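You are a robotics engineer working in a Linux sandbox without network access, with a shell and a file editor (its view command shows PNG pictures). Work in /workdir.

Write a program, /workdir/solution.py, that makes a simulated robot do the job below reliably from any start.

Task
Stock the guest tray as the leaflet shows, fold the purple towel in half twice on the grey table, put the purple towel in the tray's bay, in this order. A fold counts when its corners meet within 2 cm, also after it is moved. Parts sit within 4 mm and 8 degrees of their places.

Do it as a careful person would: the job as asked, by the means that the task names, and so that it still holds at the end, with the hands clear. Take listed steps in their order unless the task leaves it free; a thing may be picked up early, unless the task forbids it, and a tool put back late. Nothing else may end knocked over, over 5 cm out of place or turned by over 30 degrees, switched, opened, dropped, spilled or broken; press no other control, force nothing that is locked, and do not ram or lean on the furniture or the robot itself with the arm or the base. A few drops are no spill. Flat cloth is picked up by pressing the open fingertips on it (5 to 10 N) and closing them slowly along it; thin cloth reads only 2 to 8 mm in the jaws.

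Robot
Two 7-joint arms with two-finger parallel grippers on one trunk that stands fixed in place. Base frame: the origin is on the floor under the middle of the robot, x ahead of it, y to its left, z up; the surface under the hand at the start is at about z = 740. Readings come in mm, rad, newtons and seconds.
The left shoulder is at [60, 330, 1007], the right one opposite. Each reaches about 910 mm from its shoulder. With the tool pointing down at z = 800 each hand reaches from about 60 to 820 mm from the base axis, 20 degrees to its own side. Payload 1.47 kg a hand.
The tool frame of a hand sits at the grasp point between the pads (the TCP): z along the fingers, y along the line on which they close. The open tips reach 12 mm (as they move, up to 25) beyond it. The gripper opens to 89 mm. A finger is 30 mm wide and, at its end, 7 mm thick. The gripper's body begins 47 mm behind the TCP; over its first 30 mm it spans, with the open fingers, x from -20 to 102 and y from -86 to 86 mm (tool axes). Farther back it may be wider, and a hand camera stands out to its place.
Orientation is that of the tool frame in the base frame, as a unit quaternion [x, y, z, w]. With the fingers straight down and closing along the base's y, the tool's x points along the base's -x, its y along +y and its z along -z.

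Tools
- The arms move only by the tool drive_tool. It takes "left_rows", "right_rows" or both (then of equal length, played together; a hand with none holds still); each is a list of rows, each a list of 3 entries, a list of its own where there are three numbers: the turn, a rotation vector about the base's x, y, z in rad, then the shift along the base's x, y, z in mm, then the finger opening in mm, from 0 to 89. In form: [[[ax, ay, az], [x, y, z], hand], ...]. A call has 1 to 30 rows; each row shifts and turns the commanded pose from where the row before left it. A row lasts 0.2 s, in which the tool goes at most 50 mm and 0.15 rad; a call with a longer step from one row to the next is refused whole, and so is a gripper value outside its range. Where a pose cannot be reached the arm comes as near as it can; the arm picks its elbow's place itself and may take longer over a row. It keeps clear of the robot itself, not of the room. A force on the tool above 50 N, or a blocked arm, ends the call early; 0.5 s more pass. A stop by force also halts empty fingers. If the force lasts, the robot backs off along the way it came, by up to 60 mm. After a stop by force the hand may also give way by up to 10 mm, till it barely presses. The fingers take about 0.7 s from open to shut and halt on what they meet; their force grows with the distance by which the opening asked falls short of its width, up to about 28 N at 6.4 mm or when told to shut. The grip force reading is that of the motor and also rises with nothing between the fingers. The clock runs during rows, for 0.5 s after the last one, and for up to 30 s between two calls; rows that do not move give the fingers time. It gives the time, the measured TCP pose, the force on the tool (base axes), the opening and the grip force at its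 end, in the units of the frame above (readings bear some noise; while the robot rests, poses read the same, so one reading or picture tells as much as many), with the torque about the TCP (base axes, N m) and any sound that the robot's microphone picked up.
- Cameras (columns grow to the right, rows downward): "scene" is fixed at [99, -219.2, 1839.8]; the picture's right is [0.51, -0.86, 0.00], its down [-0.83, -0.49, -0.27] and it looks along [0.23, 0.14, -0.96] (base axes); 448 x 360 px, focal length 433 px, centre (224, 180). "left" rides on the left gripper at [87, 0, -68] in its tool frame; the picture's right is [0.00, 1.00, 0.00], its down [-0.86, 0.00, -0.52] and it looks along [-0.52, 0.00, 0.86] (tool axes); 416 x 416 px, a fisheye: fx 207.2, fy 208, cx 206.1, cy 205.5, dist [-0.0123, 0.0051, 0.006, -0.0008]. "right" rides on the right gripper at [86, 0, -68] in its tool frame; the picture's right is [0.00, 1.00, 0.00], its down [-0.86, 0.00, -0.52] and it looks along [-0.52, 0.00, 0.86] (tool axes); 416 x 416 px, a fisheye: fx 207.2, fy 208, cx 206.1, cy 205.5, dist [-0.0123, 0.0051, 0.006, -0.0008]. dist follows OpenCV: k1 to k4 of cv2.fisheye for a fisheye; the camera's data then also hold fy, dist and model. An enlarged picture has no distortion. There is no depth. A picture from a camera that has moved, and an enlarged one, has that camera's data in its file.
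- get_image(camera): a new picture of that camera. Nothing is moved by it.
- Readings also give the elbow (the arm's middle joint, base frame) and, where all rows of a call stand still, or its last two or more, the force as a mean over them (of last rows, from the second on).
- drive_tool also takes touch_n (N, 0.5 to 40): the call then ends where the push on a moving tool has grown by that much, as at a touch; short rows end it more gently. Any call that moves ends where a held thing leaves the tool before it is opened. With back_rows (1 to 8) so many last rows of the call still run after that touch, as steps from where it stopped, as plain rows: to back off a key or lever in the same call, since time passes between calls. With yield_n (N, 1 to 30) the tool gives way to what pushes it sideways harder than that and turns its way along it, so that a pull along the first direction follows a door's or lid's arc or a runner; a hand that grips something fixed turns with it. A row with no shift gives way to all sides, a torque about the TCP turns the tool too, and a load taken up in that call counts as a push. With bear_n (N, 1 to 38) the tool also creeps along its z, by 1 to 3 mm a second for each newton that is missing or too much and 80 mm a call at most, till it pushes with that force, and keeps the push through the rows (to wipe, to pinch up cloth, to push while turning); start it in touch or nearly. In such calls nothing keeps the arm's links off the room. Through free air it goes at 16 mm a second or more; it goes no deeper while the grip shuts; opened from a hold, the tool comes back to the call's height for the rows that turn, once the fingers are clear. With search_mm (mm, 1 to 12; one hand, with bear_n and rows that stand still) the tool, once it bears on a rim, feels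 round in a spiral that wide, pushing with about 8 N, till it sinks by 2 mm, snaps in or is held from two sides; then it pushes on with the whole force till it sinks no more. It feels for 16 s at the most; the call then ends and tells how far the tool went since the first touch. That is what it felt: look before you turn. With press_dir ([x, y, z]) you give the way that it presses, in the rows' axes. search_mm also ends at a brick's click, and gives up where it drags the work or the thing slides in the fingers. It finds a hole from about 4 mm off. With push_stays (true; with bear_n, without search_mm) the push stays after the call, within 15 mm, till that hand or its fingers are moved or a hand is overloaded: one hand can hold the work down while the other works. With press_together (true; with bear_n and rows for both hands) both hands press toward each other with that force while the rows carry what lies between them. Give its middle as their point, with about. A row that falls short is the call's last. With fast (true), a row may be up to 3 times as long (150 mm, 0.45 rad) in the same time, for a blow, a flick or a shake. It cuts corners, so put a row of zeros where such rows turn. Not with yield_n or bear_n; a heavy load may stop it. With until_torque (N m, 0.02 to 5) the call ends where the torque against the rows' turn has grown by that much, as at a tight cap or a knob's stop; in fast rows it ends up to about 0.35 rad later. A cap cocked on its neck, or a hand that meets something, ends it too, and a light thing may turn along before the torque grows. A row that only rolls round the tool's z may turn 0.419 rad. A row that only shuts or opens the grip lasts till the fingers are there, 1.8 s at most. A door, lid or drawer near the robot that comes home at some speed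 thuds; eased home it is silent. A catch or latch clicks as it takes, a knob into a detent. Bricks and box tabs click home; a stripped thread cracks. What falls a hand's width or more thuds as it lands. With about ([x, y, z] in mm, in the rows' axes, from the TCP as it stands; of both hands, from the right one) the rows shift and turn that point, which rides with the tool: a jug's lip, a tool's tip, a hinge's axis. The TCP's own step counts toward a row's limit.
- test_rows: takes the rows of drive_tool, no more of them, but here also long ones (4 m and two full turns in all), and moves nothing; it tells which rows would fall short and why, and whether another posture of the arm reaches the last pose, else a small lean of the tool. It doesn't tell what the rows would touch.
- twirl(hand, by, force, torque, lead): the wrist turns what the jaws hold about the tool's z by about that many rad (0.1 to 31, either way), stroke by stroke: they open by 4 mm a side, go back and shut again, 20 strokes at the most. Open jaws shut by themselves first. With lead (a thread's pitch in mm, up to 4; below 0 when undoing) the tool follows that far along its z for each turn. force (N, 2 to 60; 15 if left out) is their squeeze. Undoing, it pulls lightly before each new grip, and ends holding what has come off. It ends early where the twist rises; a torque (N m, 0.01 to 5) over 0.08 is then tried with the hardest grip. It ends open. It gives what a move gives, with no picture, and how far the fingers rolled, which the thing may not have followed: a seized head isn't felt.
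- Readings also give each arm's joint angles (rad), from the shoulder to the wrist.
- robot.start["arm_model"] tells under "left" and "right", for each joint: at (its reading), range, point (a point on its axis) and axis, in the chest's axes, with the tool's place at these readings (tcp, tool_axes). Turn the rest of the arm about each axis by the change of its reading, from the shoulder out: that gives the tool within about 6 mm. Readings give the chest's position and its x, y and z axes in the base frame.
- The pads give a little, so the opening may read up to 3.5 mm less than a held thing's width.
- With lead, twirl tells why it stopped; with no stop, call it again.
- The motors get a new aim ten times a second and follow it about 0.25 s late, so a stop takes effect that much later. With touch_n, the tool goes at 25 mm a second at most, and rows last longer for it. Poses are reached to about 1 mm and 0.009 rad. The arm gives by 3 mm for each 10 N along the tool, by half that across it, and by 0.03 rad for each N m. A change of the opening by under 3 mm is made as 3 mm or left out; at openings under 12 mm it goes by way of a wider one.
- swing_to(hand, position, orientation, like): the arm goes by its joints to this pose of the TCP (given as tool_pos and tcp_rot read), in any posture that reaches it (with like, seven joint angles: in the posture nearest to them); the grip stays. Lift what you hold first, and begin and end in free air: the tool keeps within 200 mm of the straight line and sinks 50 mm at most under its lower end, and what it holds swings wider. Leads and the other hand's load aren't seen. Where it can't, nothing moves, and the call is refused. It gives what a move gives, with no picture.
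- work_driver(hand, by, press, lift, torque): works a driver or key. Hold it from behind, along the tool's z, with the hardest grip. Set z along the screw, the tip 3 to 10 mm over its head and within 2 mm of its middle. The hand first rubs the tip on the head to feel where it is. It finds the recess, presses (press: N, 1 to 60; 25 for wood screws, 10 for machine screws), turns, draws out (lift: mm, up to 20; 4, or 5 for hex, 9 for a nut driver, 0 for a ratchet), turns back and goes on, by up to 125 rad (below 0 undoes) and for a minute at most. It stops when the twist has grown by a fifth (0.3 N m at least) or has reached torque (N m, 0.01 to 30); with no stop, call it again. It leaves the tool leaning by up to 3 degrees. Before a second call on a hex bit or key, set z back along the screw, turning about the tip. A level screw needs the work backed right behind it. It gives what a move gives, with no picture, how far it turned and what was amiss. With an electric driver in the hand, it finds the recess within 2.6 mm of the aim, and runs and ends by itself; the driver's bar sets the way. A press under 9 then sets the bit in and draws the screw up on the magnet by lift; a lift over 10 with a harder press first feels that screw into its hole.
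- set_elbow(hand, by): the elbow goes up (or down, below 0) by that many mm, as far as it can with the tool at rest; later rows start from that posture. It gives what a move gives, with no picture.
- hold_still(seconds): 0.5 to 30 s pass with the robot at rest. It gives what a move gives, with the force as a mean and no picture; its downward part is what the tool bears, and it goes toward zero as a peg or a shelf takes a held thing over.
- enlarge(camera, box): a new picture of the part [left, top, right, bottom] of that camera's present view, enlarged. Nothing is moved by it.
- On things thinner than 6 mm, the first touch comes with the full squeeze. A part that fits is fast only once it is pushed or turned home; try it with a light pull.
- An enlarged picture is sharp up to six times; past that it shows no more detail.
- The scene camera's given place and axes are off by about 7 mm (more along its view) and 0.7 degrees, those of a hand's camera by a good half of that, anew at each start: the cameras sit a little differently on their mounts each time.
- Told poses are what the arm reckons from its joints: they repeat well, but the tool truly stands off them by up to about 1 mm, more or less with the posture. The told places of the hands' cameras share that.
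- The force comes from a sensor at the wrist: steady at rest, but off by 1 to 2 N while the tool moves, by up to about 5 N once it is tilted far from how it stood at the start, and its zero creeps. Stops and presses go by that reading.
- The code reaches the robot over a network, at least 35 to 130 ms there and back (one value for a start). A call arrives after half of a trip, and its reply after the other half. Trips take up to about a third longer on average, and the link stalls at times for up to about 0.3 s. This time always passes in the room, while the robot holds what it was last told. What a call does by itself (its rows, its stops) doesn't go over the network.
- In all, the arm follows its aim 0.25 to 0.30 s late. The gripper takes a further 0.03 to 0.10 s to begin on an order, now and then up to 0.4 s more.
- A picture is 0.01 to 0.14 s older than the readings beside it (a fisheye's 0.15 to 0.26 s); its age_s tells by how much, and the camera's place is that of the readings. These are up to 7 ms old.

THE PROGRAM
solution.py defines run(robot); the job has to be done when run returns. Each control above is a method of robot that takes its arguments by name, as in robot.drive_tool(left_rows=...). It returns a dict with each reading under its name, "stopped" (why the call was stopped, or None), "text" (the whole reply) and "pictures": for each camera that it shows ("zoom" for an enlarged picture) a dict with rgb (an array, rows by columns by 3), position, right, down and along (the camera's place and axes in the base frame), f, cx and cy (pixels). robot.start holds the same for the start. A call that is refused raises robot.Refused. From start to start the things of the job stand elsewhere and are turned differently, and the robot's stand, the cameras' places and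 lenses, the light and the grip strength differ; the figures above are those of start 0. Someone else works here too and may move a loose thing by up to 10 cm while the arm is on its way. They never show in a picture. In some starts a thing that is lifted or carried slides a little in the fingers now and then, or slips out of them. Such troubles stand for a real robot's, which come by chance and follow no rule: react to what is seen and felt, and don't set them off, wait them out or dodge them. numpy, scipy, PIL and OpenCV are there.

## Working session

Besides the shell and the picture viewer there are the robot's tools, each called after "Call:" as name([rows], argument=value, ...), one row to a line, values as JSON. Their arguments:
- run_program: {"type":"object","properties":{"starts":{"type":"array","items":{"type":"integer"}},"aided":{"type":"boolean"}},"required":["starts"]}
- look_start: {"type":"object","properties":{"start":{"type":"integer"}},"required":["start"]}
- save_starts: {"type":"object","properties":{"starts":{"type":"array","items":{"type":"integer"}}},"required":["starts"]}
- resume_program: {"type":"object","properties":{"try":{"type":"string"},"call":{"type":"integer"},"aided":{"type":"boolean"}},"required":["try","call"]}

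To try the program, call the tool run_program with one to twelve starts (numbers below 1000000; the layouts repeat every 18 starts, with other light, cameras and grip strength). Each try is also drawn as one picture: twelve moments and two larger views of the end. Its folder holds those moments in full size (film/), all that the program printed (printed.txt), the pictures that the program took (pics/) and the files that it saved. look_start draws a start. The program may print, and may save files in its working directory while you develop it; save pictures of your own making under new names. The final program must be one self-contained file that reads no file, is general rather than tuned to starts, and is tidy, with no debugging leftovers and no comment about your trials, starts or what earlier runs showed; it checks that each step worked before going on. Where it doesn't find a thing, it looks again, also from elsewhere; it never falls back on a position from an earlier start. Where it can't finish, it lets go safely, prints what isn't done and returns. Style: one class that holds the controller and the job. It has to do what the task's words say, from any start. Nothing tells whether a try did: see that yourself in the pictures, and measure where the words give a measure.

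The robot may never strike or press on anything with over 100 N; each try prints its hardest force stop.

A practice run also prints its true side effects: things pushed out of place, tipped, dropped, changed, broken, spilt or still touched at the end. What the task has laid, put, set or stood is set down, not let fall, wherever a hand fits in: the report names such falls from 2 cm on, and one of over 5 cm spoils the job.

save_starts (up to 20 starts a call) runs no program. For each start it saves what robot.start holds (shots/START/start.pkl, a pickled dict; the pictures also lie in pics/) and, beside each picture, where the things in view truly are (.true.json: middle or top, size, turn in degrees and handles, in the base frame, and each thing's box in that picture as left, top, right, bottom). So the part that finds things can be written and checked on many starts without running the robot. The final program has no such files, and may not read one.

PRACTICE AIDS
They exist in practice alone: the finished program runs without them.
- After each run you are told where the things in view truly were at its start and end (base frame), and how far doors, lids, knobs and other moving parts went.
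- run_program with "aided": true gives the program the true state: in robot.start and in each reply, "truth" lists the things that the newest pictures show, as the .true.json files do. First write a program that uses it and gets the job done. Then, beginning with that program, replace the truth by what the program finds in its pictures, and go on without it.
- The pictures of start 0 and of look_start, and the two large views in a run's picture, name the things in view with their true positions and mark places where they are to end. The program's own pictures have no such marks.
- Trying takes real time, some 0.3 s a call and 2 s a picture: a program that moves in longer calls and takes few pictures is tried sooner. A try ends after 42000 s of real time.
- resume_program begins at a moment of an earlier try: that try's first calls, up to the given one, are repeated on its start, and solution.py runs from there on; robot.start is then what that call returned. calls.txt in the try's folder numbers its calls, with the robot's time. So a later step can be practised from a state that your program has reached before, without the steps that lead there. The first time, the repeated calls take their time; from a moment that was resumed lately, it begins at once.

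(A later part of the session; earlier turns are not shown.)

Call:
run_program(starts=[0,1,6], aided=true)

```text
start 0: the program ran to its end; ended at 427 s after 258 calls; force stops 0; side effects: none; picture: runs/021_start0/film.png
truly, at the start (base frame, mm): bamboo guest tray middle [435.0, -358.0, 752.0], turned 82.0 degrees; white soap dish middle [317.0, 407.0, 758.0], turned -135.0 degrees; bamboo soap rack middle [438.0, 376.0, 753.0], turned -111.0 degrees; orange guest soap middle [297.0, 317.0, 762.0], turned -6.0 degrees; blue tooth mug middle [398.0, 227.0, 790.0], turned -92.0 degrees; green guest bottle middle [308.0, 241.0, 790.0], turned -2.0 degrees; pink guest bottle middle [328.0, 195.0, 790.0], turned 175.0 degrees; yellow guest bottle middle [390.0, 157.0, 790.0], turned -2.0 degrees; purple towel middle [426.0, 20.0, 743.0], its own corners [[256.0, 148.0, 754.0], [248.0, -98.0, 743.0], [592.0, -106.0, 743.0], [603.0, 136.0, 744.0]], 100% lying open; grey table top [645.0, -20.0, 740.0], turned -90.0 degrees; tray's bay top [428.0, -412.0, 747.0], turned 82.0 degrees; guest tray leaflet middle [712.0, -111.0, 873.0], turned -90.0 degrees; toiletries board middle [355.0, 289.0, 744.0], turned -92.0 degrees
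truly, at the end (base frame, mm): bamboo guest tray middle [435.0, -358.0, 752.0], turned 82.0 degrees; white soap dish middle [532.0, -283.0, 768.0], turned 82.0 degrees; bamboo soap rack middle [533.0, -282.0, 767.0], turned -98.0 degrees; orange guest soap middle [530.0, -283.0, 785.0], turned -98.0 degrees; blue tooth mug middle [452.0, -271.0, 788.0], turned -148.0 degrees; green guest bottle middle [382.0, -298.0, 788.0], turned -106.0 degrees; pink guest bottle middle [347.0, -257.0, 788.0], turned 119.0 degrees; yellow guest bottle middle [391.0, -228.0, 788.0], turned -39.0 degrees; purple towel middle [426.0, 19.0, 743.0], its own corners [[257.0, 148.0, 754.0], [248.0, -98.0, 743.0], [592.0, -106.0, 743.0], [603.0, 135.0, 744.0]], 100% lying open; grey table top [645.0, -20.0, 740.0], turned -90.0 degrees; tray's bay top [428.0, -412.0, 747.0], turned 82.0 degrees; toiletries board middle [355.0, 289.0, 744.0], turned -92.0 degrees

start 1: the program ran to its end; ended at 98 s after 44 calls; force stops 0; side effects: none; picture: runs/021_start1/film.png
truly, at the start (base frame, mm): bamboo guest tray middle [473.0, -526.0, 752.0], turned 17.0 degrees; white soap dish middle [354.0, 349.0, 758.0], turned 50.0 degrees; bamboo soap rack middle [444.0, 246.0, 753.0], turned -93.0 degrees; orange guest soap middle [375.0, 219.0, 762.0], turned -3.0 degrees; blue tooth mug middle [401.0, 135.0, 790.0], turned -139.0 degrees; green guest bottle middle [319.0, 114.0, 790.0], turned 174.0 degrees; pink guest bottle middle [359.0, 66.0, 790.0], turned 172.0 degrees; yellow guest bottle middle [480.0, 401.0, 754.0], turned -3.0 degrees; purple towel middle [492.0, -101.0, 743.0], its own corners [[322.0, 28.0, 743.0], [315.0, -220.0, 743.0], [658.0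, -226.0, 743.0], [666.0, 15.0, 756.0]], 100% lying open; grey table top [695.0, -120.0, 740.0], turned -90.0 degrees; tray's bay top [421.0, -542.0, 747.0], turned 17.0 degrees; toiletries board middle [395.0, 214.0, 744.0], turned -93.0 degrees; guest tray leaflet middle [760.0, -170.0, 873.0], turned -90.0 degrees
truly, at the end (base frame, mm): bamboo guest tray middle [473.0, -526.0, 752.0], turned 17.0 degrees; white soap dish middle [406.0, -46.0, 754.0], turned 0.0 degrees; bamboo soap rack middle [444.0, 246.0, 753.0], turned -93.0 degrees; orange guest soap middle [375.0, 219.0, 762.0], turned -3.0 degrees; blue tooth mug middle [401.0, 135.0, 790.0], turned -139.0 degrees; green guest bottle middle [319.0, 114.0, 790.0], turned 174.0 degrees; pink guest bottle middle [359.0, 66.0, 790.0], turned 172.0 degrees; yellow guest bottle middle [480.0, 401.0, 754.0], turned -3.0 degrees; purple towel middle [492.0, -101.0, 743.0], its own corners [[322.0, 28.0, 743.0], [315.0, -220.0, 743.0], [658.0, -226.0, 743.0], [666.0, 15.0, 756.0]], 100% lying open; grey table top [695.0, -120.0, 740.0], turned -90.0 degrees; tray's bay top [421.0, -542.0, 747.0], turned 17.0 degrees; toiletries board middle [395.0, 214.0, 744.0], turned -93.0 degrees
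Not done: stock the tray, fold the towel, put the towel in the bay (stopped in row 8 (left hand): the arm was blocked (forearm on something outside); the commanded pose is now the measured one).
The left hand is not parked (stopped in row 3 (left hand): the arm was blocked (forearm on something outside); the commanded pose is now the measured one).

start 6: the program ran to its end; ended at 311 s after 193 calls; force stops 0; side effects: none; picture: runs/021_start6/film.png
truly, at the start (base frame, mm): bamboo guest tray middle [457.0, -470.0, 752.0], turned -85.0 degrees; white soap dish middle [419.0, 293.0, 758.0], turned -161.0 degrees; bamboo soap rack middle [309.0, 304.0, 750.0], turned -78.0 degrees; orange guest soap middle [355.0, 185.0, 762.0], turned 0.0 degrees; blue tooth mug middle [463.0, 112.0, 790.0], turned -104.0 degrees; green guest bottle middle [346.0, 83.0, 790.0], turned -167.0 degrees; pink guest bottle middle [371.0, 11.0, 790.0], turned -77.0 degrees; yellow guest bottle middle [430.0, -54.0, 758.0], turned 0.0 degrees; purple towel middle [466.0, -153.0, 743.0], its own corners [[302.0, -15.0, 743.0], [283.0, -262.0, 743.0], [625.0, -286.0, 743.0], [649.0, -46.0, 744.0]], 100% lying open; grey table top [695.0, -170.0, 740.0], turned -90.0 degrees; tray's bay top [453.0, -415.0, 747.0], turned -85.0 degrees; toiletries board middle [400.0, 160.0, 744.0], turned -90.0 degrees
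truly, at the end (base frame, mm): bamboo guest tray middle [458.0, -464.0, 752.0], turned -87.0 degrees; white soap dish middle [378.0, -556.0, 768.0], turned 94.0 degrees; bamboo soap rack middle [377.0, -554.0, 767.0], turned 94.0 degrees; orange guest soap middle [355.0, 185.0, 762.0], turned 0.0 degrees; blue tooth mug middle [463.0, 112.0, 790.0], turned -104.0 degrees; green guest bottle middle [346.0, 83.0, 790.0], turned -167.0 degrees; pink guest bottle middle [371.0, 11.0, 790.0], turned -77.0 degrees; yellow guest bottle middle [430.0, -54.0, 758.0], turned 0.0 degrees; purple towel middle [466.0, -153.0, 743.0], its own corners [[302.0, -15.0, 743.0], [284.0, -262.0, 743.0], [625.0, -286.0, 743.0], [649.0, -46.0, 744.0]], 100% lying open; grey table top [695.0, -170.0, 740.0], turned -90.0 degrees; tray's bay top [455.0, -410.0, 747.0], turned -87.0 degrees; toiletries board middle [400.0, 160.0, 744.0], turned -90.0 degrees
Not done: stock the tray, fold the towel, put the towel in the bay (stopped in row 23 (left hand): the arm was blocked; the commanded pose is now the measured one).
```

```bash
cd /workdir; cat runs/021_start0/out.txt | cut -c1-170
```

```text
prepare  [t0 c0 cpu1]
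 swing right [t0 c0 cpu1]
 swing left [t4 c1 cpu1]
    pic0 walls [500. 616. 740.] yaw 0 r0.00 
    pic12 walls [500. 612. 740.] yaw 0 r0.00 
    pic12 leaflet [ 612. -112.  740.] yaw 0 r0.00 err [-3.5 -1. ]
    pic12 towel [425.8  18.3 740. ] yaw -1 r0.96 size [347.8 244.2] err [[2, -7], [3, 1], [2, 1], [-3, -2]]
    pic12 dish [317.7 405.7 758. ] yaw 45 r0.55 err [ 0.7 -1.3  0. ] tilt 0/0 yaw 0.4
    pic12 rack [438.6 376.  753.5] yaw 68 r0.60 err [0.6 0.  0.5] tilt 0/0 yaw -0.5
    pic12 soap [296.8 316.7 762. ] yaw 174 r0.60 err [-0.2 -0.3  0. ] tilt 0/0 yaw -0.2
    pic12 yellow [390.2 156.9 790. ] yaw 14 r0.77 err [ 0.2 -0.1  0. ] tilt 0/0 yaw 0.0
    pic12 pink [328.7 194.5 790. ] yaw 3 r0.73 err [ 0.7 -0.5  0. ] tilt 0/0 yaw 0.0
    pic12 green [308.6 240.3 790. ] yaw -9 r0.78 err [ 0.6 -0.7  0. ] tilt 0/0 yaw 0.0
    pic12 mug [398.1 226.6 790. ] yaw 2 r0.69 err [ 0.1 -0.4  0. ] tilt 0/0 yaw 0.0
    pic12 tray [ 434.8 -358.   740. ] yaw 82 r0.61 err [-0.2  0. ] tilt 0/0 yaw 0.0
    pic12 board [356.6 293.6 740. ] yaw 87 r0.49 err [1.6 4.6] tilt 0/0 yaw -0.5
   cam left [-0.   1.1  2. ] [ 3.2 -1.1 -3.2]
   cam right [-3.   1.7 -3.7] [-1.7 -3.5 -2.3]
stock dish [t26 c21 cpu40]
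   plan dish left [390.  30. 753.] cost 4.0 w56/72 lean/swivel [0.  0.5 0.  0.5]
 pick  [t61 c23 cpu42]
    pic13 dish [317.7 405.5 758. ] yaw 46 r0.74 err [ 0.7 -1.5  0. ] tilt 0/0 yaw 0.6
     touch False [-0.2 -0.7  0.6] [-2.6  1.1 -0.7] F [0.1, -0.3, -0.2]
    grip 46 -> 56.0 26N [317.7 404.7 779.6] F [0.3, -0.3, 0.0]
 put False [t72 c29 cpu43]
    pic14 dish [390.6  28.9 772.6] yaw -14 r0.71 err [ 0.6 -0.1 -0.4] tilt 1/1 yaw -0.3
    hold change [1.4 0.6 0.3] [-0.4 -0.  -0.5]
     servo False [-0.2 -0.   0.2] [-5.4 -5.7  3.8] F [0.3, -0.4, -0.3]
     servo False [ 0.1 -0.2  0.1] [ 1.4 -0.5 -6.4] F [0.4, -0.1, -0.6]
      stop: stopped in row 10 (left hand): the force on the tool changed by as muc
     touch True [ 0.9 -0.1  6.7] [ 3.4 -0.8  3.8] F [0.5, 0.1, 1.2]
    grip 64 -> 64.4 0N [389.2  31.1 774.5] F [-0.1, -0.1, 0.0]
    grip 89 -> 88.8 0N [389.1  30.2 834.5] F [0.4, -0.2, 0.0]
    pic15 dish [391.3  29.8 754.3] yaw -15 r0.79 err [ 0.3 -0.2  0.3] tilt 0/0 yaw -0.2
    misfit [343.1  13.7  82.8] False
   plan dish right direct cost 0.5 w56/72 lean/swivel [ 0.  -1.1  0.  -1.8]
 pick  [t94 c41 cpu46]
    pic16 dish [391.   29.3 754.3] yaw -15 r0.78 err [-0.  -0.7  0.3] tilt 0/0 yaw -0.3
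     touch False [-0.2  0.   0.3] [ 2.4  3.8 -6.4] F [0.1, -0.1, 0.2]
    grip 46 -> 56.0 26N [390.9  29.3 775.9] F [0.2, -0.1, 0.5]
 put True [t106 c47 cpu47]
    pic17 dish [ 531.8 -283.5  787.3] yaw -97 r0.58 err [-0.2 -0.5  0.3] tilt 2/1 yaw -0.4
    pic18 tray [ 434.  -358.2  740. ] yaw 82 r0.76 err [-1.  -0.2] tilt 0/0 yaw 0.0
    hold change [0.7 0.2 1. ] [ 0.1  1.4 -0.2]
     servo False [-0.  -0.6  0.1] [ 0.9 -2.9 -5.1] F [0.1, -0.2, -0.6]
      stop: stopped in row 9 (right hand): the force on the tool changed by as muc
     touch True [0.3 0.  2.2] [-10.2   0.8  -5.1] F [0.0, -0.3, 0.6]
    grip 64 -> 64.0 0N [ 531.4 -282.9  790.1] F [-0.1, -0.4, 0.3]
    grip 89 -> 88.8 0N [ 531.1 -283.5  850.2] F [0.0, -0.2, 0.3]
    pic19 dish [ 531.4 -283.4  768.2] yaw -98 r0.63 err [-0.6 -0.4  0.2] tilt 2/0 yaw -0.3
    misfit [0.4 0.2 2.3] True
stock rack [t120 c57 cpu47]
   plan rack left [390.   45.  748.5] cost 4.0 w70/86 lean/swivel [ 0.  -0.5  0.  -0.6]
 pick  [t126 c59 cpu49]
    pic20 rack [438.4 376.  753.5] yaw 69 r0.60 err [0.4 0.  0.5] tilt 0/0 yaw -0.5
     touch False [-0.7  0.2 -0.7] [-0.4 -2.   4.4] F [0.3, 0.1, 0.0]
    grip 60 -> 70.0 27N [438.6 376.7 770.8] F [-0.4, 0.1, 0.3]
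 put False [t138 c65 cpu49]
    pic21 rack [390.6  44.  768.8] yaw 15 r0.47 err [ 0.6 -1.  -0.2] tilt 5/0 yaw 0.1
    hold change [ 1.2  0.1 -0.2] [-0.1 -4.9 -0.3]
     servo False [ 0.1 -0.   0.2] [ 1.  -0.6 -0.2] F [0.5, 0.2, -0.2]
      stop: stopped in row 10 (left hand): the force on the tool changed by as muc
     touch True [ 0.4 -1.   7.1] [ 1.  -0.6 -0.2] F [0.0, -0.6, 1.7]
    grip 78 -> 78.4 0N [389.1  47.7 766.7] F [-0.2, -0.4, -0.3]
    grip 89 -> 88.8 0N [388.5  49.1 826.4] F [0.1, -0.1, -0.6]
    pic22 rack [390.1  45.2 750.2] yaw 15 r0.71 err [ 1.1 -0.8  0.2] tilt 3/0 yaw 0.5
    misfit [357.7  16.3  66.6] False
   plan rack right direct cost 0.4 w44/60 lean/swivel [ 0.1 -0.6  0.   1.3]
 pick  [t159 c76 cpu53]
    pic23 rack [390.1  46.  749.9] yaw 15 r0.72 err [ 1.1 -0.  -0.1] tilt 0/0 yaw 0.2
     touch False [0.2 0.7 0.5] [-4.9  3.  -1.2] F [0.0, -0.4, 0.3]
    grip 34 -> 44.0 26N [390.3  46.6 773.3] F [0.1, -0.3, 0.6]
 put True [t171 c82 cpu54]
    pic24 rack [ 531.5 -283.5  799.4] yaw 82 r0.56 err [0.5 1.5 0.4] tilt 1/1 yaw -0.2
    pic25 tray [ 434.8 -357.2  740. ] yaw 82 r0.81 err [-0.2  0.8] tilt 0/0 yaw 0.3
    hold change [-0.   0.3  0.1] [-0.   0.3  0.1]
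     servo False [ 0.1  0.  -0. ] [-1.1  2.3  0.7] F [0.3, -0.1, 0.2]
     touch False [ 0.3  0.2 -0.5] [-1.1  2.3  0.7] F [0.2, -0.5, 0.1]
    grip 52 -> 52.4 0N [ 531.7 -281.6  802. ] F [0.1, -0.1, 0.4]
    grip 89 -> 88.8 0N [ 531.5 -280.8  862. ] F [0.3, -0.3, 0.2]
    pic26 rack [ 531.4 -282.9  766.6] yaw 82 r0.75 err [ 0.4  0.1 -0.4] tilt 1/0 yaw 0.0
    misfit [0.9 0.1 0.7] True
stock soap [t184 c92 cpu54]
   plan soap right direct cost 2.8 w62/78 lean/swivel [ 0.2  0.2  0.2 -0.2]
 pick  [t184 c93 cpu57]
    pic27 soap [296.4 317.7 763.3] yaw 174 r0.74 err [-0.6  0.7  1.3] tilt 1/0 yaw 0.0
     touch False [ 0.8 -0.3  0.2] [ 6.3  1.1 -4. ] F [-0.2, -0.2, 0.5]
    grip 52 -> 62.0 26N [297.  316.  783.5] F [-0.1, -0.3, 0.5]
 put True [t198 c99 cpu57]
    pic28 soap [ 532.2 -281.2  803.5] yaw 82 r0.70 err [ 0.2 -0.2  1.5] tilt 2/1 yaw -0.6
    pic29 tray [ 433.5 -357.5  740. ] yaw 82 r0.42 err [-1.5  0.5] tilt 0/0 yaw 0.1
    hold change [0.7 0.2 0.1] [-0.3  2.2  0.2]
     servo False [-0.3  0.  -0.3] [ 3.5 -0.6 -1.7] F [0.0, -0.2, -0.3]
      stop: stopped in row 9 (right hand): the force on the tool changed by as muc
     touch True [ 1.2 -0.5  5.2] [ 5.4 -0.7  0.5] F [-0.1, -0.2, 1.1]
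     servo False [-1.   0.4 -0.5] [-8.5  4.4  1.4] F [0.4, -0.3, -0.2]
    pic30 soap [ 530.3 -282.8  803.9] yaw 82 r0.67 err [1.3 0.2 0.9] tilt 1/2 yaw 0.0
    pic31 tray [ 433.4 -357.4  740. ] yaw 82 r0.57 err [-1.6  0.6] tilt 0/0 yaw 0.1
    hold change [0.1 0.  0. ] [-0.1  0.7 -0. ]
     servo False [0.3 0.  0.3] [ 2.8 -1.2 -1.2] F [0.0, -0.1, -0.2]
      stop: stopped in row 8 (right hand): the force on the tool changed by as muc
     touch True [1.2 0.4 5.3] [ 4.4 -7.3 -1.1] F [0.0, -0.4, 0.9]
     servo False [-0.9 -0.7  0. ] [-4.5  9.3 -1.8] F [0.0, -0.1, -0.3]
    pic32 soap [ 529.7 -282.5  803.5] yaw 83 r0.68 err [ 0.7 -0.5  1.5] tilt 0/3 yaw -0.5
    pic33 tray [ 433.6 -357.6  740. ] yaw 82 r0.60 err [-1.4  0.4] tilt 0/0 yaw 0.2
    hold change [-0.5  0.2  0. ] [ 0.  -0.6 -0.2]
     servo False [-0.2  1.  -0.3] [-2.4 -2.8 -0.5] F [0.1, -0.4, -0.2]
     servo False [ 0.8 -0.5  1.1] [ 6.   0.6 -1.8] F [0.0, -0.2, -0.2]
     servo False [-0.1 -0.2 -0.7] [-5.8  5.6 -0.7] F [0.1, -0.4, -0.1]
      stop: stopped in row 9 (right hand): the force on the tool changed by as muc
     touch True [-0.4 -0.7  5.2] [-0.4 -2.9 -0.3] F [0.3, 0.0, 1.4]
     servo False [-0.3  0.4 -0.3] [-2.1 -0.8 -2.5] F [0.0, -0.5, -0.1]
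    pic34 soap [ 531.  -282.7  804.1] yaw 82 r0.69 err [ 1.  -0.7  1.1] tilt 0/3 yaw 0.0
    pic35 tray [ 433.5 -357.6  740. ] yaw 82 r0.59 err [-1.5  0.4] tilt 0/0 yaw 0.1
    hold change [ 0.8 -0.1 -0.1] [-0.   0.2  0.1]
     servo False [0.3 0.4 0.2] [-0.9 -0.3  5.3] F [0.2, -0.1, -0.2]
      stop: stopped in row 8 (right hand): the force on the tool changed by as muc
     touch True [1.2 0.3 5.3] [ 2.8 -4.5  5.6] F [0.0, 0.0, 0.6]
     servo False [-0.7  0.5 -0.5] [-3.9  4.  -3. ] F [0.2, -0.1, -0.3]
    pic36 soap [ 530.  -283.6  804.5] yaw 82 r0.68 err [ 1.  -0.6  1.5] tilt 0/3 yaw -0.1
    pic37 tray [ 433.6 -357.7  740. ] yaw 82 r0.62 err [-1.4  0.3] tilt 0/0 yaw 0.1
    hold change [-0.3  0.1  0.3] [ 0.  -0.  -0.1]
     servo False [-0.   0.4 -0.1] [ 0.9 -2.3  5. ] F [0.1, -0.1, -0.1]
      stop: stopped in row 9 (right hand): the force on the tool changed by as muc
     touch True [ 0.6 -0.1  5. ] [ 3.5 -4.6 -5. ] F [0.2, -0.4, 1.1]
     servo False [-0.7  1.2 -0.5] [-0.7  3.8  4.8] F [0.2, 0.0, -0.5]
    pic38 soap [ 530.  -282.9  804.5] yaw 82 r0.70 err [1.  0.1 1.5] tilt 0/3 yaw -0.2
    pic39 tray [ 433.6 -357.3  740. ] yaw 82 r0.60 err [-1.4  0.7] tilt 0/0 yaw 0.2
    hold change [-0.1 -0.  -0.3] [-0.2  0.1  0. ]
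     servo False [ 0.7 -0.4  0.5] [-3.5  2.6  2.8] F [0.2, 0.0, -0.2]
     servo False [-0.7 -0.5 -0.3] [ 0.  -3.6  3.1] F [0.3, -0.1, 0.0]
     servo False [ 0.4  0.1 -0.4] [-4.9  2.8 -5.3] F [0.2, 0.0, -0.1]
      stop: stopped in row 8 (right hand): the force on the tool changed by as muc
     touch True [0.7 0.4 5.3] [ 0.  -3.6  3.1] F [0.2, -0.2, 1.1]
     servo False [-0.2  0.6 -0.1] [ 0.9  4.3 -0.9] F [0.5, -0.1, -0.3]
 put False [t245 c145 cpu60]
    pic40 soap [389.6  44.3 776.2] yaw 120 r0.61 err [0.6 0.3 1.2] tilt 2/3 yaw 0.0
    hold change [-0.5  0.2  0.2] [-0.3 -1.5  0. ]
     servo False [ 0.6 -0.1  0.4] [-3.  -0.1 -1.1] F [0.2, 0.0, 0.0]
     servo False [-1.   0.1  0.2] [-3.  -0.1 -1.1] F [0.2, -0.1, 0.1]
     servo False [ 0.4 -0.2 -0.1] [ 4.3  3.9 -2.3] F [0.3, 0.0, 0.0]
      stop: stopped in row 10 (right hand): the force on the tool changed by as mu
     touch True [0.7 0.4 8.1] [ 3.  -6.7 -2.9] F [0.6, -0.1, 1.8]
    grip 70 -> 70.0 0N [389.   44.8 778.5] F [0.4, -0.2, 0.4]
    grip 89 -> 88.8 0N [385.7  42.  837.6] F [0.4, 0.1, 0.5]
    pic41 soap [390.3  45.7 759. ] yaw 120 r0.80 err [ 0.3 -0.3  1. ] tilt 1/0 yaw -0.2
    misfit [356.6  25.   37.7] False
   plan soap right direct cost 0.0 w62/78 lean/swivel [ 0.  -0.3  0.  -0.2]
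 pick  [t260 c157 cpu64]
    pic42 soap [390.6  45.8 758.9] yaw 120 r0.79 err [ 0.6 -0.2  0.9] tilt 0/0 yaw 0.0
     touch False [ 0.1 -0.3 -0.5] [ 1.4 -0.4  0.3] F [0.4, -0.1, 0.6]
    grip 52 -> 62.0 26N [390.7  45.6 776.2] F [0.4, 0.0, 0.9]
 put True [t272 c163 cpu64]
    pic43 soap [ 531.2 -283.2  804.3] yaw 82 r0.61 err [ 1.2 -0.2  1.3] tilt 1/0 yaw 0.3
    pic44 tray [ 433.3 -358.   740. ] yaw 82 r0.79 err [-1.7 -0. ] tilt 0/0 yaw 0.0
    hold change [0.2 0.3 0.2] [-0.1 -1.4 -0. ]
     servo False [0.  0.2 0.1] [ 8.1  1.7 -4.3] F [0.5, -0.2, 0.1]
     servo False [0.2 0.3 0. ] [-3.9  4.6  5.7] F [0.5, -0.2, -0.1]
     servo False [ 0.3 -0.6 -0.1] [ 1.8 -1.9 -2.4] F [0.3, 0.0, -0.1]
      stop: stopped in row 9 (right hand): the force on the tool changed by as muc
     touch True [0.1 0.2 3.9] [-0.1  0.3 -2.4] F [0.5, -0.3, 1.0]
    grip 70 -> 70.0 0N [ 529.9 -282.8  803.8] F [0.5, -0.3, 0.7]
    grip 89 -> 88.8 0N [ 528.9 -282.4  864.1] F [0.4, -0.1, 0.2]
    pic45 soap [ 530.4 -283.   786.5] yaw 82 r0.74 err [0.4 0.  1.5] tilt 1/0 yaw -0.2
    misfit [0.3 2.5 1.1] True
stock yellow [t287 c175 cpu65]
   plan yellow right direct cost 0.0 w28/44 lean/swivel [0.  0.9 0.  0.9]
 pick  [t287 c176 cpu69]
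    pic46 yellow [389.4 157.8 790. ] yaw 13 r0.66 err [-0.6  0.8  0. ] tilt 0/0 yaw 0.0
     touch False [-0.  -0.4  0.4] [ 5.6  0.7 -8. ] F [0.3, -0.5, 0.6]
    grip 18 -> 28.0 23N [389.4 157.5 819. ] F [0.0, -0.3, 1.3]
 put True [t303 c182 cpu69]
    pic47 yellow [ 388.7 -228.1  818. ] yaw -23 r0.64 err [-0.3 -0.1 -1. ] tilt 2/0 yaw 0.0
    pic48 tray [ 434.9 -357.5  740. ] yaw 82 r0.82 err [-0.1  0.5] tilt 0/0 yaw 0.1
    hold change [-1.  -0.1  1.3] [ 0.1  1.8 -0.1]
     servo False [0.  0.2 0.3] [ 4.3 -3.2  2.8] F [0.5, -0.4, 0.1]
      stop: stopped in row 17 (right hand): the force on the tool changed by as mu
     touch True [0.9 0.1 1.9] [-1.9  2.3  2.8] F [0.6, -0.4, 0.8]
    grip 36 -> 35.6 0N [ 392.3 -225.2  817.2] F [0.6, -0.4, 0.8]
    grip 89 -> 88.8 0N [ 391.5 -224.3  877.3] F [0.7, -0.3, 0.5]
    pic49 yellow [ 391.2 -227.1  789.1] yaw -17 r0.60 err [0.2 0.9 1.1] tilt 1/0 yaw 0.0
    misfit [0.5 1.1 1.1] True
stock pink [t317 c192 cpu70]
   plan pink right direct cost 1.7 w28/44 lean/swivel [0.  0.2 0.  0.3]
 pick  [t317 c193 cpu73]
    pic50 pink [328.4 195.2 790. ] yaw 7 r0.58 err [0.4 0.2 0. ] tilt 0/0 yaw 0.0
     touch False [ 1.1 -0.3  0.2] [-1.2  1.6 -3.6] F [0.6, -0.3, 0.7]
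    grip 18 -> 27.6 24N [329.5 194.9 818.4] F [0.6, -0.3, 0.9]
 put True [t332 c199 cpu73]
    pic51 pink [ 346.4 -257.   819.1] yaw -53 r0.54 err [-0.6 -0.  -0.9] tilt 2/0 yaw 0.0
    pic52 tray [ 435.1 -357.9  740. ] yaw 82 r0.85 err [0.1 0.1] tilt 0/0 yaw -0.0
    hold change [-0.9  0.   0.9] [-0.2  1.8 -0.1]
     servo False [-0.   0.6  0.2] [ 4.6 -6.1 -0. ] F [0.5, -0.2, 0.3]
     servo False [-0.3 -1.  -0.1] [-0.7  1.2  0.3] F [0.8, -0.3, 0.2]
     servo False [ 0.4  0.6 -0.1] [-0.7  1.2  0.3] F [0.6, -0.1, 0.3]
      stop: stopped in row 17 (right hand): the force on the tool changed by as mu
     touch True [1.  0.5 1.7] [-0.7  1.2  0.3] F [0.5, -0.3, 0.9]
    grip 36 -> 35.6 0N [ 348.7 -256.   816.6] F [0.6, -0.4, 0.6]
    grip 89 -> 88.8 0N [ 348.8 -255.9  876.9] F [0.4, -0.4, 0.4]
    pic53 pink [ 347.8 -256.7  787.8] yaw -49 r0.59 err [ 0.8  0.3 -0.2] tilt 2/0 yaw 0.0
    misfit [1.4 0.1 1.8] True
stock green [t350 c211 cpu74]
   plan green right direct cost 0.0 w28/44 lean/swivel [ 0.  -0.4  0.  -0.3]
 pick  [t350 c212 cpu78]
    pic54 green [308.6 240.9 790. ] yaw -9 r0.65 err [ 0.6 -0.1  0. ] tilt 0/0 yaw 0.0
     touch False [0.7 0.3 0.7] [ 1.1  2.6 -4. ] F [0.7, 0.1, 0.6]
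    grip 18 -> 27.6 24N [309.3 240.9 818.6] F [0.8, -0.3, 0.7]
 put True [t366 c218 cpu78]
    pic55 green [ 388.3 -300.4  829.8] yaw -68 r0.30 err [ 7.3 -2.4 10.8] tilt 3/0 yaw 0.0
    pic56 tray [ 435.  -357.8  740. ] yaw 82 r0.83 err [0.  0.2] tilt 0/0 yaw -0.0
    hold change [  7.2   0.1 -10.2] [ 0.2 -3.5  0. ]
    pic57 green [ 377.  -291.3  807.4] yaw -113 r0.60 err [ 0.  -0.3 -0.6] tilt 5/4 yaw 0.0
    pic58 tray [ 435.1 -358.2  740. ] yaw 82 r0.81 err [ 0.1 -0.2] tilt 0/0 yaw -0.0
    hold change [-8.3  0.3 11.2] [0.1 4.7 0. ]
    pic59 green [ 381.  -298.1  819.9] yaw -113 r0.63 err [-1.   0.9 -1.1] tilt 0/1 yaw 0.0
    pic60 tray [ 434.8 -358.1  740. ] yaw 82 r0.79 err [-0.2 -0.1] tilt 0/0 yaw -0.0
    hold change [-0.5 -0.1  0.3] [-0.2  0.4  0. ]
     servo False [0.1 1.  0.5] [-0.1  6.7  0.1] F [0.9, -0.4, 0.1]
     servo False [ 0.3 -0.9  0.1] [-3.3 -3.  -0. ] F [0.7, -0.6, 0.0]
     servo False [-0.2  0.2 -0.2] [ 4.2  2.  -0. ] F [0.9, -0.4, 0.2]
      stop: stopped in row 17 (right hand): the force on the tool changed by as mu
     touch True [ 0.5 -0.1  1.5] [-3.3 -3.  -0. ] F [0.7, -0.5, 0.9]
    grip 36 -> 35.6 0N [ 382.1 -299.1  817. ] F [0.7, -0.5, 0.3]
    grip 89 -> 88.8 0N [ 382.  -299.9  877.3] F [0.8, -0.2, 0.4]
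    pic61 green [ 382.8 -300.2  788. ] yaw -115 r0.64 err [ 0.8 -2.2  0. ] tilt 4/0 yaw 0.0
    misfit [2.8 0.  3.7] True
stock mug [t390 c238 cpu80]
   plan mug right direct cost 0.4 w57/73 lean/swivel [ 0.   0.   0.  -0.1]
 pick  [t390 c239 cpu83]
    pic62 mug [397.5 226.8 790. ] yaw -3 r0.37 err [-0.5 -0.2  0. ] tilt 0/0 yaw 0.0
     touch False [ 0.7  0.2 -0.8] [-7.2  0.5  0. ] F [0.6, -0.4, 0.4]
    grip 47 -> 55.2 27N [398.5 226.9 826.4] F [0.8, -0.4, 0.6]
 put True [t406 c245 cpu83]
    pic63 mug [ 453.4 -272.7  820.6] yaw -53 r0.65 err [-0.6  0.3  0.6] tilt 0/0 yaw 0.0
    pic64 tray [ 434.5 -357.5  740. ] yaw 82 r0.64 err [-0.5  0.5] tilt 0/0 yaw -0.0
    hold change [-0.5 -0.1 -0.6] [ 0.1 -0.5  0.4]
     servo False [-0.5  0.1 -0. ] [-1.2 -5.1 -0. ] F [0.7, -0.6, 0.0]
      stop: stopped in row 17 (right hand): the force on the tool changed by as mu
     touch True [ 0.4 -0.1  2.5] [-5.5  2.7 -0. ] F [0.5, -0.4, 0.3]
    grip 65 -> 64.8 0N [ 452.3 -271.6  824.6] F [0.6, -0.3, 0.5]
    grip 89 -> 88.8 0N [ 451.4 -271.7  884.2] F [0.7, -0.4, 0.3]
    pic65 mug [ 452.1 -271.4  788.4] yaw -58 r0.34 err [ 0.1 -0.4  0.4] tilt 1/0 yaw 0.0
    misfit [0.3 0.4 0.8] True
fold_towel  [t422 c255 cpu84]
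stow_towel  [t422 c255 cpu84]
let_go left [t422 c255 cpu84]
let_go right [t423 c256 cpu84]
END t427 calls 258 pics 66 cpu 84 left bulges 503 519
```

```bash
cd /workdir; tail -n +14 runs/021_start1/out.txt | cut -c1-170; echo =======;  tail -n +14 runs/021_start6/out.txt | cut -c1-170
```

```text
    pic12 mug [399.7 135.8 790. ] yaw 3 r0.58 err [-1.3  0.8  0. ] tilt 0/0 yaw 0.0
    pic12 tray [ 473.  -525.8  740. ] yaw 17 r0.67 err [0.  0.2] tilt 0/0 yaw -0.1
    pic12 board [393.9 213.7 740. ] yaw 87 r0.75 err [-1.1 -0.3] tilt 0/0 yaw 0.1
   cam left [ 2.1 -2.2 -1.1] [0.1 0.  1.4]
   cam right [ 1.4 -4.9 -5.1] [ 3.9  0.1 -4. ]
stock dish [t28 c21 cpu40]
   plan dish left [405. -45. 753.] cost 4.0 w56/72 lean/swivel [0.  0.8 0.  0.8]
 pick  [t63 c23 cpu42]
    pic13 dish [353.  349.3 758. ] yaw 50 r0.72 err [-1.   0.3  0. ] tilt 0/0 yaw 0.4
     touch False [ 0.5  0.3 -0. ] [-3.5  2.8  0.3] F [0.0, 0.0, 0.0]
    grip 46 -> 55.9 21N [353.6 349.6 779.3] F [-0.5, 0.0, 1.2]
 put False [t73 c29 cpu42]
    pic14 dish [404.4 -44.1 772.6] yaw 0 r0.57 err [-0.6 -0.1 -0.4] tilt 1/0 yaw 0.2
    hold change [-0.6 -0.6  0.5] [ 0.   0.9 -0.4]
     servo False [-0.5 -0.3 -0.5] [-3.6 -2.3  3.5] F [0.0, -0.1, -0.6]
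     servo False [ 0.6 -0.   0.5] [ 6.3 -0.3 -4.6] F [0.0, 0.2, -0.6]
     servo False [ 0.5  1.2 -0.1] [-3.6  5.7  3.5] F [-0.3, 0.2, -0.2]
      stop: stopped in row 10 (left hand): the force on the tool changed by as muc
     touch True [ 0.2 -0.   6.5] [-3.6 -2.3  3.5] F [-0.3, 0.4, 1.6]
    grip 64 -> 64.5 0N [406.2 -45.6 774.9] F [0.1, -0.1, 0.2]
    grip 89 -> 88.9 0N [406.2 -45.8 834.4] F [0.0, 0.1, 0.1]
    pic15 dish [405.3 -44.9 754.3] yaw -0 r0.81 err [-0.7  1.1  0.3] tilt 0/0 yaw -0.0
    misfit [565.6  13.7  17. ] False
      stop: stopped in row 8 (left hand): the arm was blocked (forearm on somethin
  !! TROUBLE RuntimeError('stopped in row 8 (left hand): the arm was blocked (forearm on something outside); the commanded pose is now the measured one')
let_go left [t94 c41 cpu46]
      stop: stopped in row 3 (left hand): the arm was blocked (forearm on somethin
let_go right [t97 c43 cpu46]
END t98 calls 44 pics 16 cpu 46 left bulges 521 470
=======
    pic12 mug [462.6 110.8 790. ] yaw 3 r0.61 err [-0.4 -1.2  0. ] tilt 0/0 yaw 0.0
    pic12 tray [ 457.1 -470.2  740. ] yaw -85 r0.51 err [ 0.1 -0.2] tilt 0/0 yaw -0.4
    pic12 board [398.9 159.5 740. ] yaw 90 r0.67 err [-1.1 -0.5] tilt 0/0 yaw -0.2
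   cam left [ 2.3  7.7 -8. ] [-3.   2.2 -3.8]
   cam right [-4.5  1.   1.9] [ 7.2 -3.4  0.3]
stock dish [t25 c21 cpu40]
   plan dish left [ 510. -150.  753.] cost 4.6 w56/72 lean/swivel [0.  0.4 0.  0.3]
 pick  [t63 c24 cpu43]
    pic13 dish [418.3 292.1 758. ] yaw 19 r0.77 err [-0.7 -0.9  0. ] tilt 0/0 yaw -0.3
     touch False [ 0.2  0.1 -0.7] [ 2.3 -1.7 -1.6] F [-0.2, -0.2, 0.1]
    grip 46 -> 56.0 26N [418.5 292.3 778.4] F [-0.4, 0.0, 0.1]
 put False [t73 c30 cpu43]
    pic14 dish [ 510.3 -151.2  774.3] yaw -30 r0.70 err [-0.7 -0.2  0.3] tilt 0/1 yaw 0.0
    hold change [ 0.7  0.8 -1.3] [-0.1  0.2 -0.1]
     servo False [-0.2 -0.8  0.1] [ 1.7 -3.   0.8] F [-0.2, -0.1, -0.6]
     servo False [-0.5  0.4 -0.2] [ 1.7 -3.   0.8] F [-0.3, -0.2, -0.7]
     servo False [0.5 0.8 0.4] [-2.   6.3  0.8] F [-0.2, 0.0, -0.6]
      stop: stopped in row 11 (left hand): the force on the tool changed by as muc
     touch True [ 1.2 -0.9  7.4] [-2.   6.3  0.8] F [-0.2, -0.1, 1.0]
    grip 64 -> 64.0 0N [ 509.8 -149.1  773.2] F [-0.1, 0.0, 0.0]
    grip 89 -> 88.8 0N [ 509.8 -150.1  832.4] F [-0.2, -0.1, 0.2]
    pic15 dish [ 511.7 -150.9  754.9] yaw -30 r0.77 err [-0.3  0.1  0.9] tilt 0/0 yaw 0.0
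    misfit [434.2  13.1  55.5] False
   plan dish right direct cost 0.0 w56/72 lean/swivel [ 0.  -0.9  0.  -0.9]
 pick  [t95 c43 cpu46]
    pic16 dish [ 511.7 -151.3  754.8] yaw -30 r0.75 err [-0.3 -0.3  0.8] tilt 0/0 yaw 0.1
     touch False [ 0.2  0.5 -1. ] [-1.2  0.6 -3.3] F [0.1, 0.4, -0.1]
    grip 46 -> 56.0 26N [ 512.  -151.1  774.8] F [0.1, 0.5, 0.1]
 put True [t107 c49 cpu47]
    pic17 dish [ 378.7 -564.4  788.5] yaw -85 r0.61 err [-1.3 -0.4  0.5] tilt 2/1 yaw -0.4
    pic18 tray [ 457.  -469.7  740. ] yaw -85 r0.79 err [-0.   0.3] tilt 0/0 yaw -0.3
    hold change [ 0.1  1.1 -0.5] [-0.2  1.6  0.1]
     servo False [-0.4 -0.3  0.3] [ 0.3 -3.8 -2. ] F [0.0, 0.3, -0.5]
     servo False [-0.5 -0.2  0.4] [ 0.3 -3.8 -2. ] F [0.3, 0.1, -0.6]
     servo False [0.7 0.2 0.2] [-2.9  4.6 -1.8] F [0.2, 0.2, -1.0]
      stop: stopped in row 6 (right hand): the force on the tool changed by as muc
     touch True [-0.2 -0.   7.6] [-1.4  3.2 -0.4] F [-0.3, 0.7, -0.2]
     servo False [ 0.8 -0.   0.6] [ 5.9 -3.6  0.9] F [0.1, 0.3, -0.9]
    pic19 dish [ 378.1 -563.9  788.1] yaw -85 r0.61 err [-0.9 -0.9  0.1] tilt 0/1 yaw -0.3
    pic20 tray [ 457.4 -469.5  740. ] yaw -85 r0.76 err [0.4 0.5] tilt 0/0 yaw -0.4
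    hold change [ 0.2  0.1 -0. ] [-0.  -0.   0.1]
     servo False [-0.2 -0.2 -0.8] [-0.9  4.   1. ] F [0.3, 0.3, -0.6]
     servo False [-0.4  0.1  0. ] [ 2.3 -4.3  0.9] F [0.2, 0.2, -1.0]
      stop: stopped in row 5 (right hand): the force on the tool changed by as muc
     touch True [-0.1  0.1  6.1] [ 3.6 -2.9  0.9] F [-0.4, 0.6, -0.3]
     servo False [0.5 0.3 0.6] [-6.5  1.   1. ] F [0.9, 0.2, -1.2]
    pic21 dish [ 379.1 -564.   788.1] yaw -86 r0.58 err [-0.9 -1.   1.1] tilt 0/1 yaw -0.7
    pic22 tray [ 457.  -469.6  740. ] yaw -85 r0.78 err [-0.   0.4] tilt 0/0 yaw -0.3
    hold change [ 0.3 -0.  -0.4] [-0.1  0.6  0.3]
     servo False [-0.5  0.3  0.1] [-3.1 -4.7 -5.6] F [0.5, 0.2, -0.6]
     servo False [-0.   0.2 -0.2] [-6.4  3.5  3. ] F [0.1, 0.3, -0.6]
     servo False [ 0.2 -0.5  0.3] [ 5.3 -4.4  2.9] F [0.2, 0.4, -0.8]
      stop: stopped in row 6 (right hand): the force on the tool changed by as muc
     touch True [-0.8 -0.1  6. ] [ 6.7 -3.   2.9] F [-0.4, 0.5, -0.2]
     servo False [1.1 0.2 0.5] [-6.3  3.7 -6.8] F [0.2, 0.3, -1.0]
    pic23 dish [ 378.2 -563.8  787.2] yaw -85 r0.59 err [-0.8 -0.8  0.2] tilt 0/2 yaw -0.2
    pic24 tray [ 456.9 -469.9  740. ] yaw -85 r0.76 err [-0.1  0.1] tilt 0/0 yaw -0.3
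    hold change [-0.   0.   0.4] [ 0.1 -0.1 -0.1]
     servo False [-0.2  0.1  0.3] [1.8 0.2 1.7] F [0.2, 0.0, -0.7]
      stop: stopped in row 6 (right hand): the force on the tool changed by as muc
     touch True [-0.6  0.2  5.6] [1.8 0.2 1.7] F [-0.9, 0.9, 0.1]
     servo False [ 1.1 -0.4  0.2] [1.8 0.2 1.7] F [0.2, 0.2, -1.0]
    pic25 dish [ 378.7 -564.1  788.2] yaw -85 r0.61 err [-1.3 -1.1  0.2] tilt 0/1 yaw -0.5
    pic26 tray [ 456.9 -470.   740. ] yaw -85 r0.77 err [-0.1 -0. ] tilt 0/0 yaw -0.3
    hold change [-0.  -0.2  0. ] [ 0.1 -0.1  0.1]
     servo False [ 0.   0.1 -0.4] [-2.  -0.9 -3.8] F [0.1, 0.2, -0.6]
      stop: stopped in row 6 (right hand): the force on the tool changed by as muc
     touch True [-0.3  0.3  5.4] [-0.6 -2.3 -1. ] F [-0.5, 0.5, -0.3]
     servo False [ 0.2 -1.1  0.4] [ 4.7  6.4 -0.9] F [0.2, 0.3, -0.7]
    pic27 dish [ 378.8 -563.4  788.3] yaw -85 r0.61 err [-1.2 -0.4  0.3] tilt 0/1 yaw -0.3
    pic28 tray [ 456.8 -469.7  740. ] yaw -85 r0.77 err [-0.2  0.3] tilt 0/0 yaw -0.2
    hold change [-0.3  0.1 -0.1] [-0.   0.4 -0. ]
     servo False [-0.1 -0.1 -0. ] [-0.3 -1.2  7.2] F [0.1, 0.4, -1.0]
      stop: stopped in row 6 (right hand): the force on the tool changed by as muc
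     touch True [-0.7  0.2  5.4] [ 2.4  2.  -2.5] F [-1.1, 0.6, -0.5]
     servo False [0.9 0.3 0.9] [ 1.   0.5 -1.2] F [0.3, 0.5, -0.7]
 put False [t144 c96 cpu50]
    pic29 dish [ 508.8 -149.5  772.6] yaw -29 r0.72 err [-0.2 -0.5  0.6] tilt 2/1 yaw -0.3
    hold change [-0.4 -0.1  0. ] [ 0.2 -1.8 -0.5]
     servo False [ 0.4 -0.1 -0.3] [0.9 1.1 2. ] F [0.4, 0.5, -0.6]
      stop: stopped in row 10 (right hand): the force on the tool changed by as mu
     touch True [ 0.9 -0.4  7.2] [0.9 1.1 2. ] F [-0.2, -0.3, 0.7]
    grip 64 -> 64.0 0N [ 511.2 -149.7  774.3] F [-0.1, 0.3, -0.2]
    grip 89 -> 88.8 0N [ 511.7 -149.9  833.8] F [0.0, 0.4, -0.1]
    pic30 dish [ 511.  -149.9  754.7] yaw -30 r0.77 err [-0.  -0.9  0.7] tilt 0/0 yaw 0.0
    misfit [434.7  13.3  55.3] False
   plan dish right direct cost 0.0 w56/72 lean/swivel [ 0.  -0.9  0.  -0.9]
 pick  [t156 c106 cpu53]
    pic31 dish [ 511.1 -150.   754.7] yaw -30 r0.78 err [ 0.1 -1.   0.7] tilt 0/0 yaw -0.0
     touch False [-0.7 -0.1 -0.5] [ 3.   1.9 -0.2] F [0.3, 0.3, 0.0]
    grip 46 -> 56.0 26N [ 511.3 -150.3  775.5] F [0.2, 0.3, 0.6]
 put True [t166 c112 cpu53]
    pic32 dish [ 377.5 -563.3  787.7] yaw -86 r0.61 err [-0.5 -0.3  0.7] tilt 2/0 yaw -0.5
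    pic33 tray [ 456.9 -469.8  740. ] yaw -85 r0.78 err [-0.1  0.2] tilt 0/0 yaw -0.2
    hold change [0.1 1.  0.2] [-0.2  1.4  0.3]
     servo False [ 0.6 -0.  -0. ] [ 2.2  3.7 -6.7] F [0.3, 0.3, -0.7]
     servo False [ 0.5 -0.  -0.2] [2.2 3.6 1.8] F [-0.1, 0.4, -0.6]
      stop: stopped in row 9 (right hand): the force on the tool changed by as muc
     touch True [-0.9 -0.4  3.2] [-4.5 -3.8  1.7] F [-0.2, 0.5, 0.7]
    grip 64 -> 64.0 0N [ 378.9 -564.9  790.4] F [0.1, 0.2, 0.2]
    grip 89 -> 88.8 0N [ 379.  -565.3  850.5] F [0.2, 0.3, -0.3]
    pic34 dish [ 378.  -564.1  768.7] yaw -85 r0.75 err [-1.  -0.1  0.7] tilt 0/0 yaw 0.2
    misfit [0.9 0.7 0.6] True
stock rack [t179 c123 cpu54]
   plan rack left [ 510.  -150.   748.5] cost 7.9 w70/86 lean/swivel [0.1 0.3 0.2 1.9]
 pick  [t186 c125 cpu57]
    pic35 rack [310.6 303.7 751.6] yaw 102 r0.68 err [ 1.6 -0.3  1.6] tilt 13/17 yaw 0.2
     touch False [ 0.6 -0.1 -0.1] [ 1.2 -2.4  1.2] F [-0.3, 0.0, 0.1]
    grip 60 -> 60.0 0N [309.7 303.2 772.1] F [-0.3, 0.0, 0.2]
  !! TROUBLE RuntimeError('the rack is not between the fingers')
 let_go left [t195 c130 cpu57]
 search rack left [t196 c131 cpu57]
    pic38 rack [305.5 371.4 744.5] yaw 97 r0.55 err [-0.5 -0.6  0.5] tilt 0/0 yaw -0.6
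   plan rack left [ 345.  -150.   748.5] cost 6.5 w44/60 lean/swivel [0.2 1.6 0.2 1. ]
 pick  [t215 c139 cpu60]
    pic39 rack [305.5 370.5 744.5] yaw 98 r0.75 err [-0.5 -1.5  0.5] tilt 0/0 yaw -0.4
     touch False [ 0.3 -0.2 -0.2] [ 0.2 -0.3 -1.3] F [0.0, -0.2, 0.3]
    grip 34 -> 44.0 26N [306.6 365.7 770.5] F [0.1, 0.0, 0.6]
 put False [t225 c145 cpu61]
    pic40 rack [ 346.6 -150.2  767.5] yaw 0 r0.61 err [-0.4 -0.2  0.5] tilt 0/0 yaw 0.1
    hold change [1.4 0.7 0.4] [ 0.1 -0.4  0. ]
     servo False [-0.5 -0.5 -0.1] [2.4 2.4 2.1] F [-0.2, -0.1, 0.0]
     servo False [ 0.4  0.6 -0.1] [2.4 2.4 2.1] F [-0.2, -0.1, -0.1]
     servo False [ 0.  -0.4 -0.2] [ 3.4 -5.8 -7.8] F [0.0, 0.0, 0.0]
      stop: stopped in row 11 (left hand): the force on the tool changed by as muc
     touch True [ 0.  -0.9  7.3] [-3.2 -1.6 -2.5] F [0.1, -0.8, 1.7]
    grip 52 -> 52.0 0N [ 339.  -149.8  774.3] F [-0.2, -0.2, 0.0]
    grip 89 -> 88.8 0N [ 335.2 -149.4  834. ] F [-0.1, -0.1, 0.0]
    pic41 rack [ 345.2 -150.9  751.1] yaw -1 r0.77 err [ 0.2 -0.9  1.1] tilt 1/0 yaw 0.4
    misfit [414.7  15.4  84.6] False
   plan rack right direct cost 0.1 w44/60 lean/swivel [ 0.  -0.6  0.  -0.9]
 pick  [t248 c158 cpu64]
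    pic42 rack [ 345.3 -150.7  750.6] yaw -1 r0.76 err [ 0.3 -0.7  0.6] tilt 1/0 yaw 0.5
     touch False [ 1.3 -0.   0.4] [-0.3  1.9  1.1] F [-0.1, 0.5, 0.1]
    grip 34 -> 44.0 26N [ 346.7 -151.   773.6] F [0.0, 0.3, 0.1]
 put True [t258 c164 cpu65]
    pic43 rack [ 380.3 -568.4  803.3] yaw -85 r0.53 err [ 1.3 -6.4  6.3] tilt 3/0 yaw -0.2
    pic44 tray [ 456.9 -469.9  740. ] yaw -85 r0.77 err [-0.1  0.1] tilt 0/0 yaw -0.2
    hold change [ 4.9 -0.3 -5.4] [-0.2  3.2 -0.2]
     servo False [ 0.1 -0.7  0.2] [-0.1 -2.5  1.1] F [0.1, 0.2, -0.3]
     servo False [-0.3  0.4  0. ] [-0.1 -2.5  2.4] F [0.3, 0.3, -0.1]
     touch False [0.2 0.3 0.3] [-1.8  4.8 -8.7] F [0.2, 0.4, 0.4]
    grip 52 -> 52.4 0N [ 378.3 -560.   803.4] F [0.2, 0.3, 0.3]
    grip 89 -> 88.8 0N [ 378.6 -560.8  863. ] F [0.1, 0.4, 0.2]
    pic45 rack [ 380.1 -566.3  771.8] yaw -85 r0.41 err [ 3.1 -9.3 -3.2] tilt 8/12 yaw -0.0
    misfit [2.4 5.3 7.9] False
   plan rack right direct cost 2.7 w70/86 lean/swivel [0.1 0.7 0.  0.7]
 pick  [t270 c176 cpu67]
    pic46 rack [ 384.2 -566.4  774.1] yaw -86 r0.43 err [ 7.2 -9.4 -0.9] tilt 12/12 yaw -0.5
     touch False [-1.2  0.3 -0.5] [-3.  -3.2 -4.1] F [0.5, 0.2, 0.3]
    grip 60 -> 60.8 3N [ 383.8 -573.6  793.3] F [0.0, -4.7, 1.8]
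  !! TROUBLE RuntimeError('the rack is not between the fingers')
 let_go right [t282 c181 cpu67]
 search rack right [t283 c182 cpu67]
      stop: stopped in row 23 (left hand): the arm was blocked; the commanded pose
  !! TROUBLE RuntimeError('stopped in row 23 (left hand): the arm was blocked; the commanded pose is now the measured one')
let_go left [t302 c189 cpu69]
let_go right [t307 c191 cpu69]
END t311 calls 193 pics 50 cpu 69 left bulges 495 455
```

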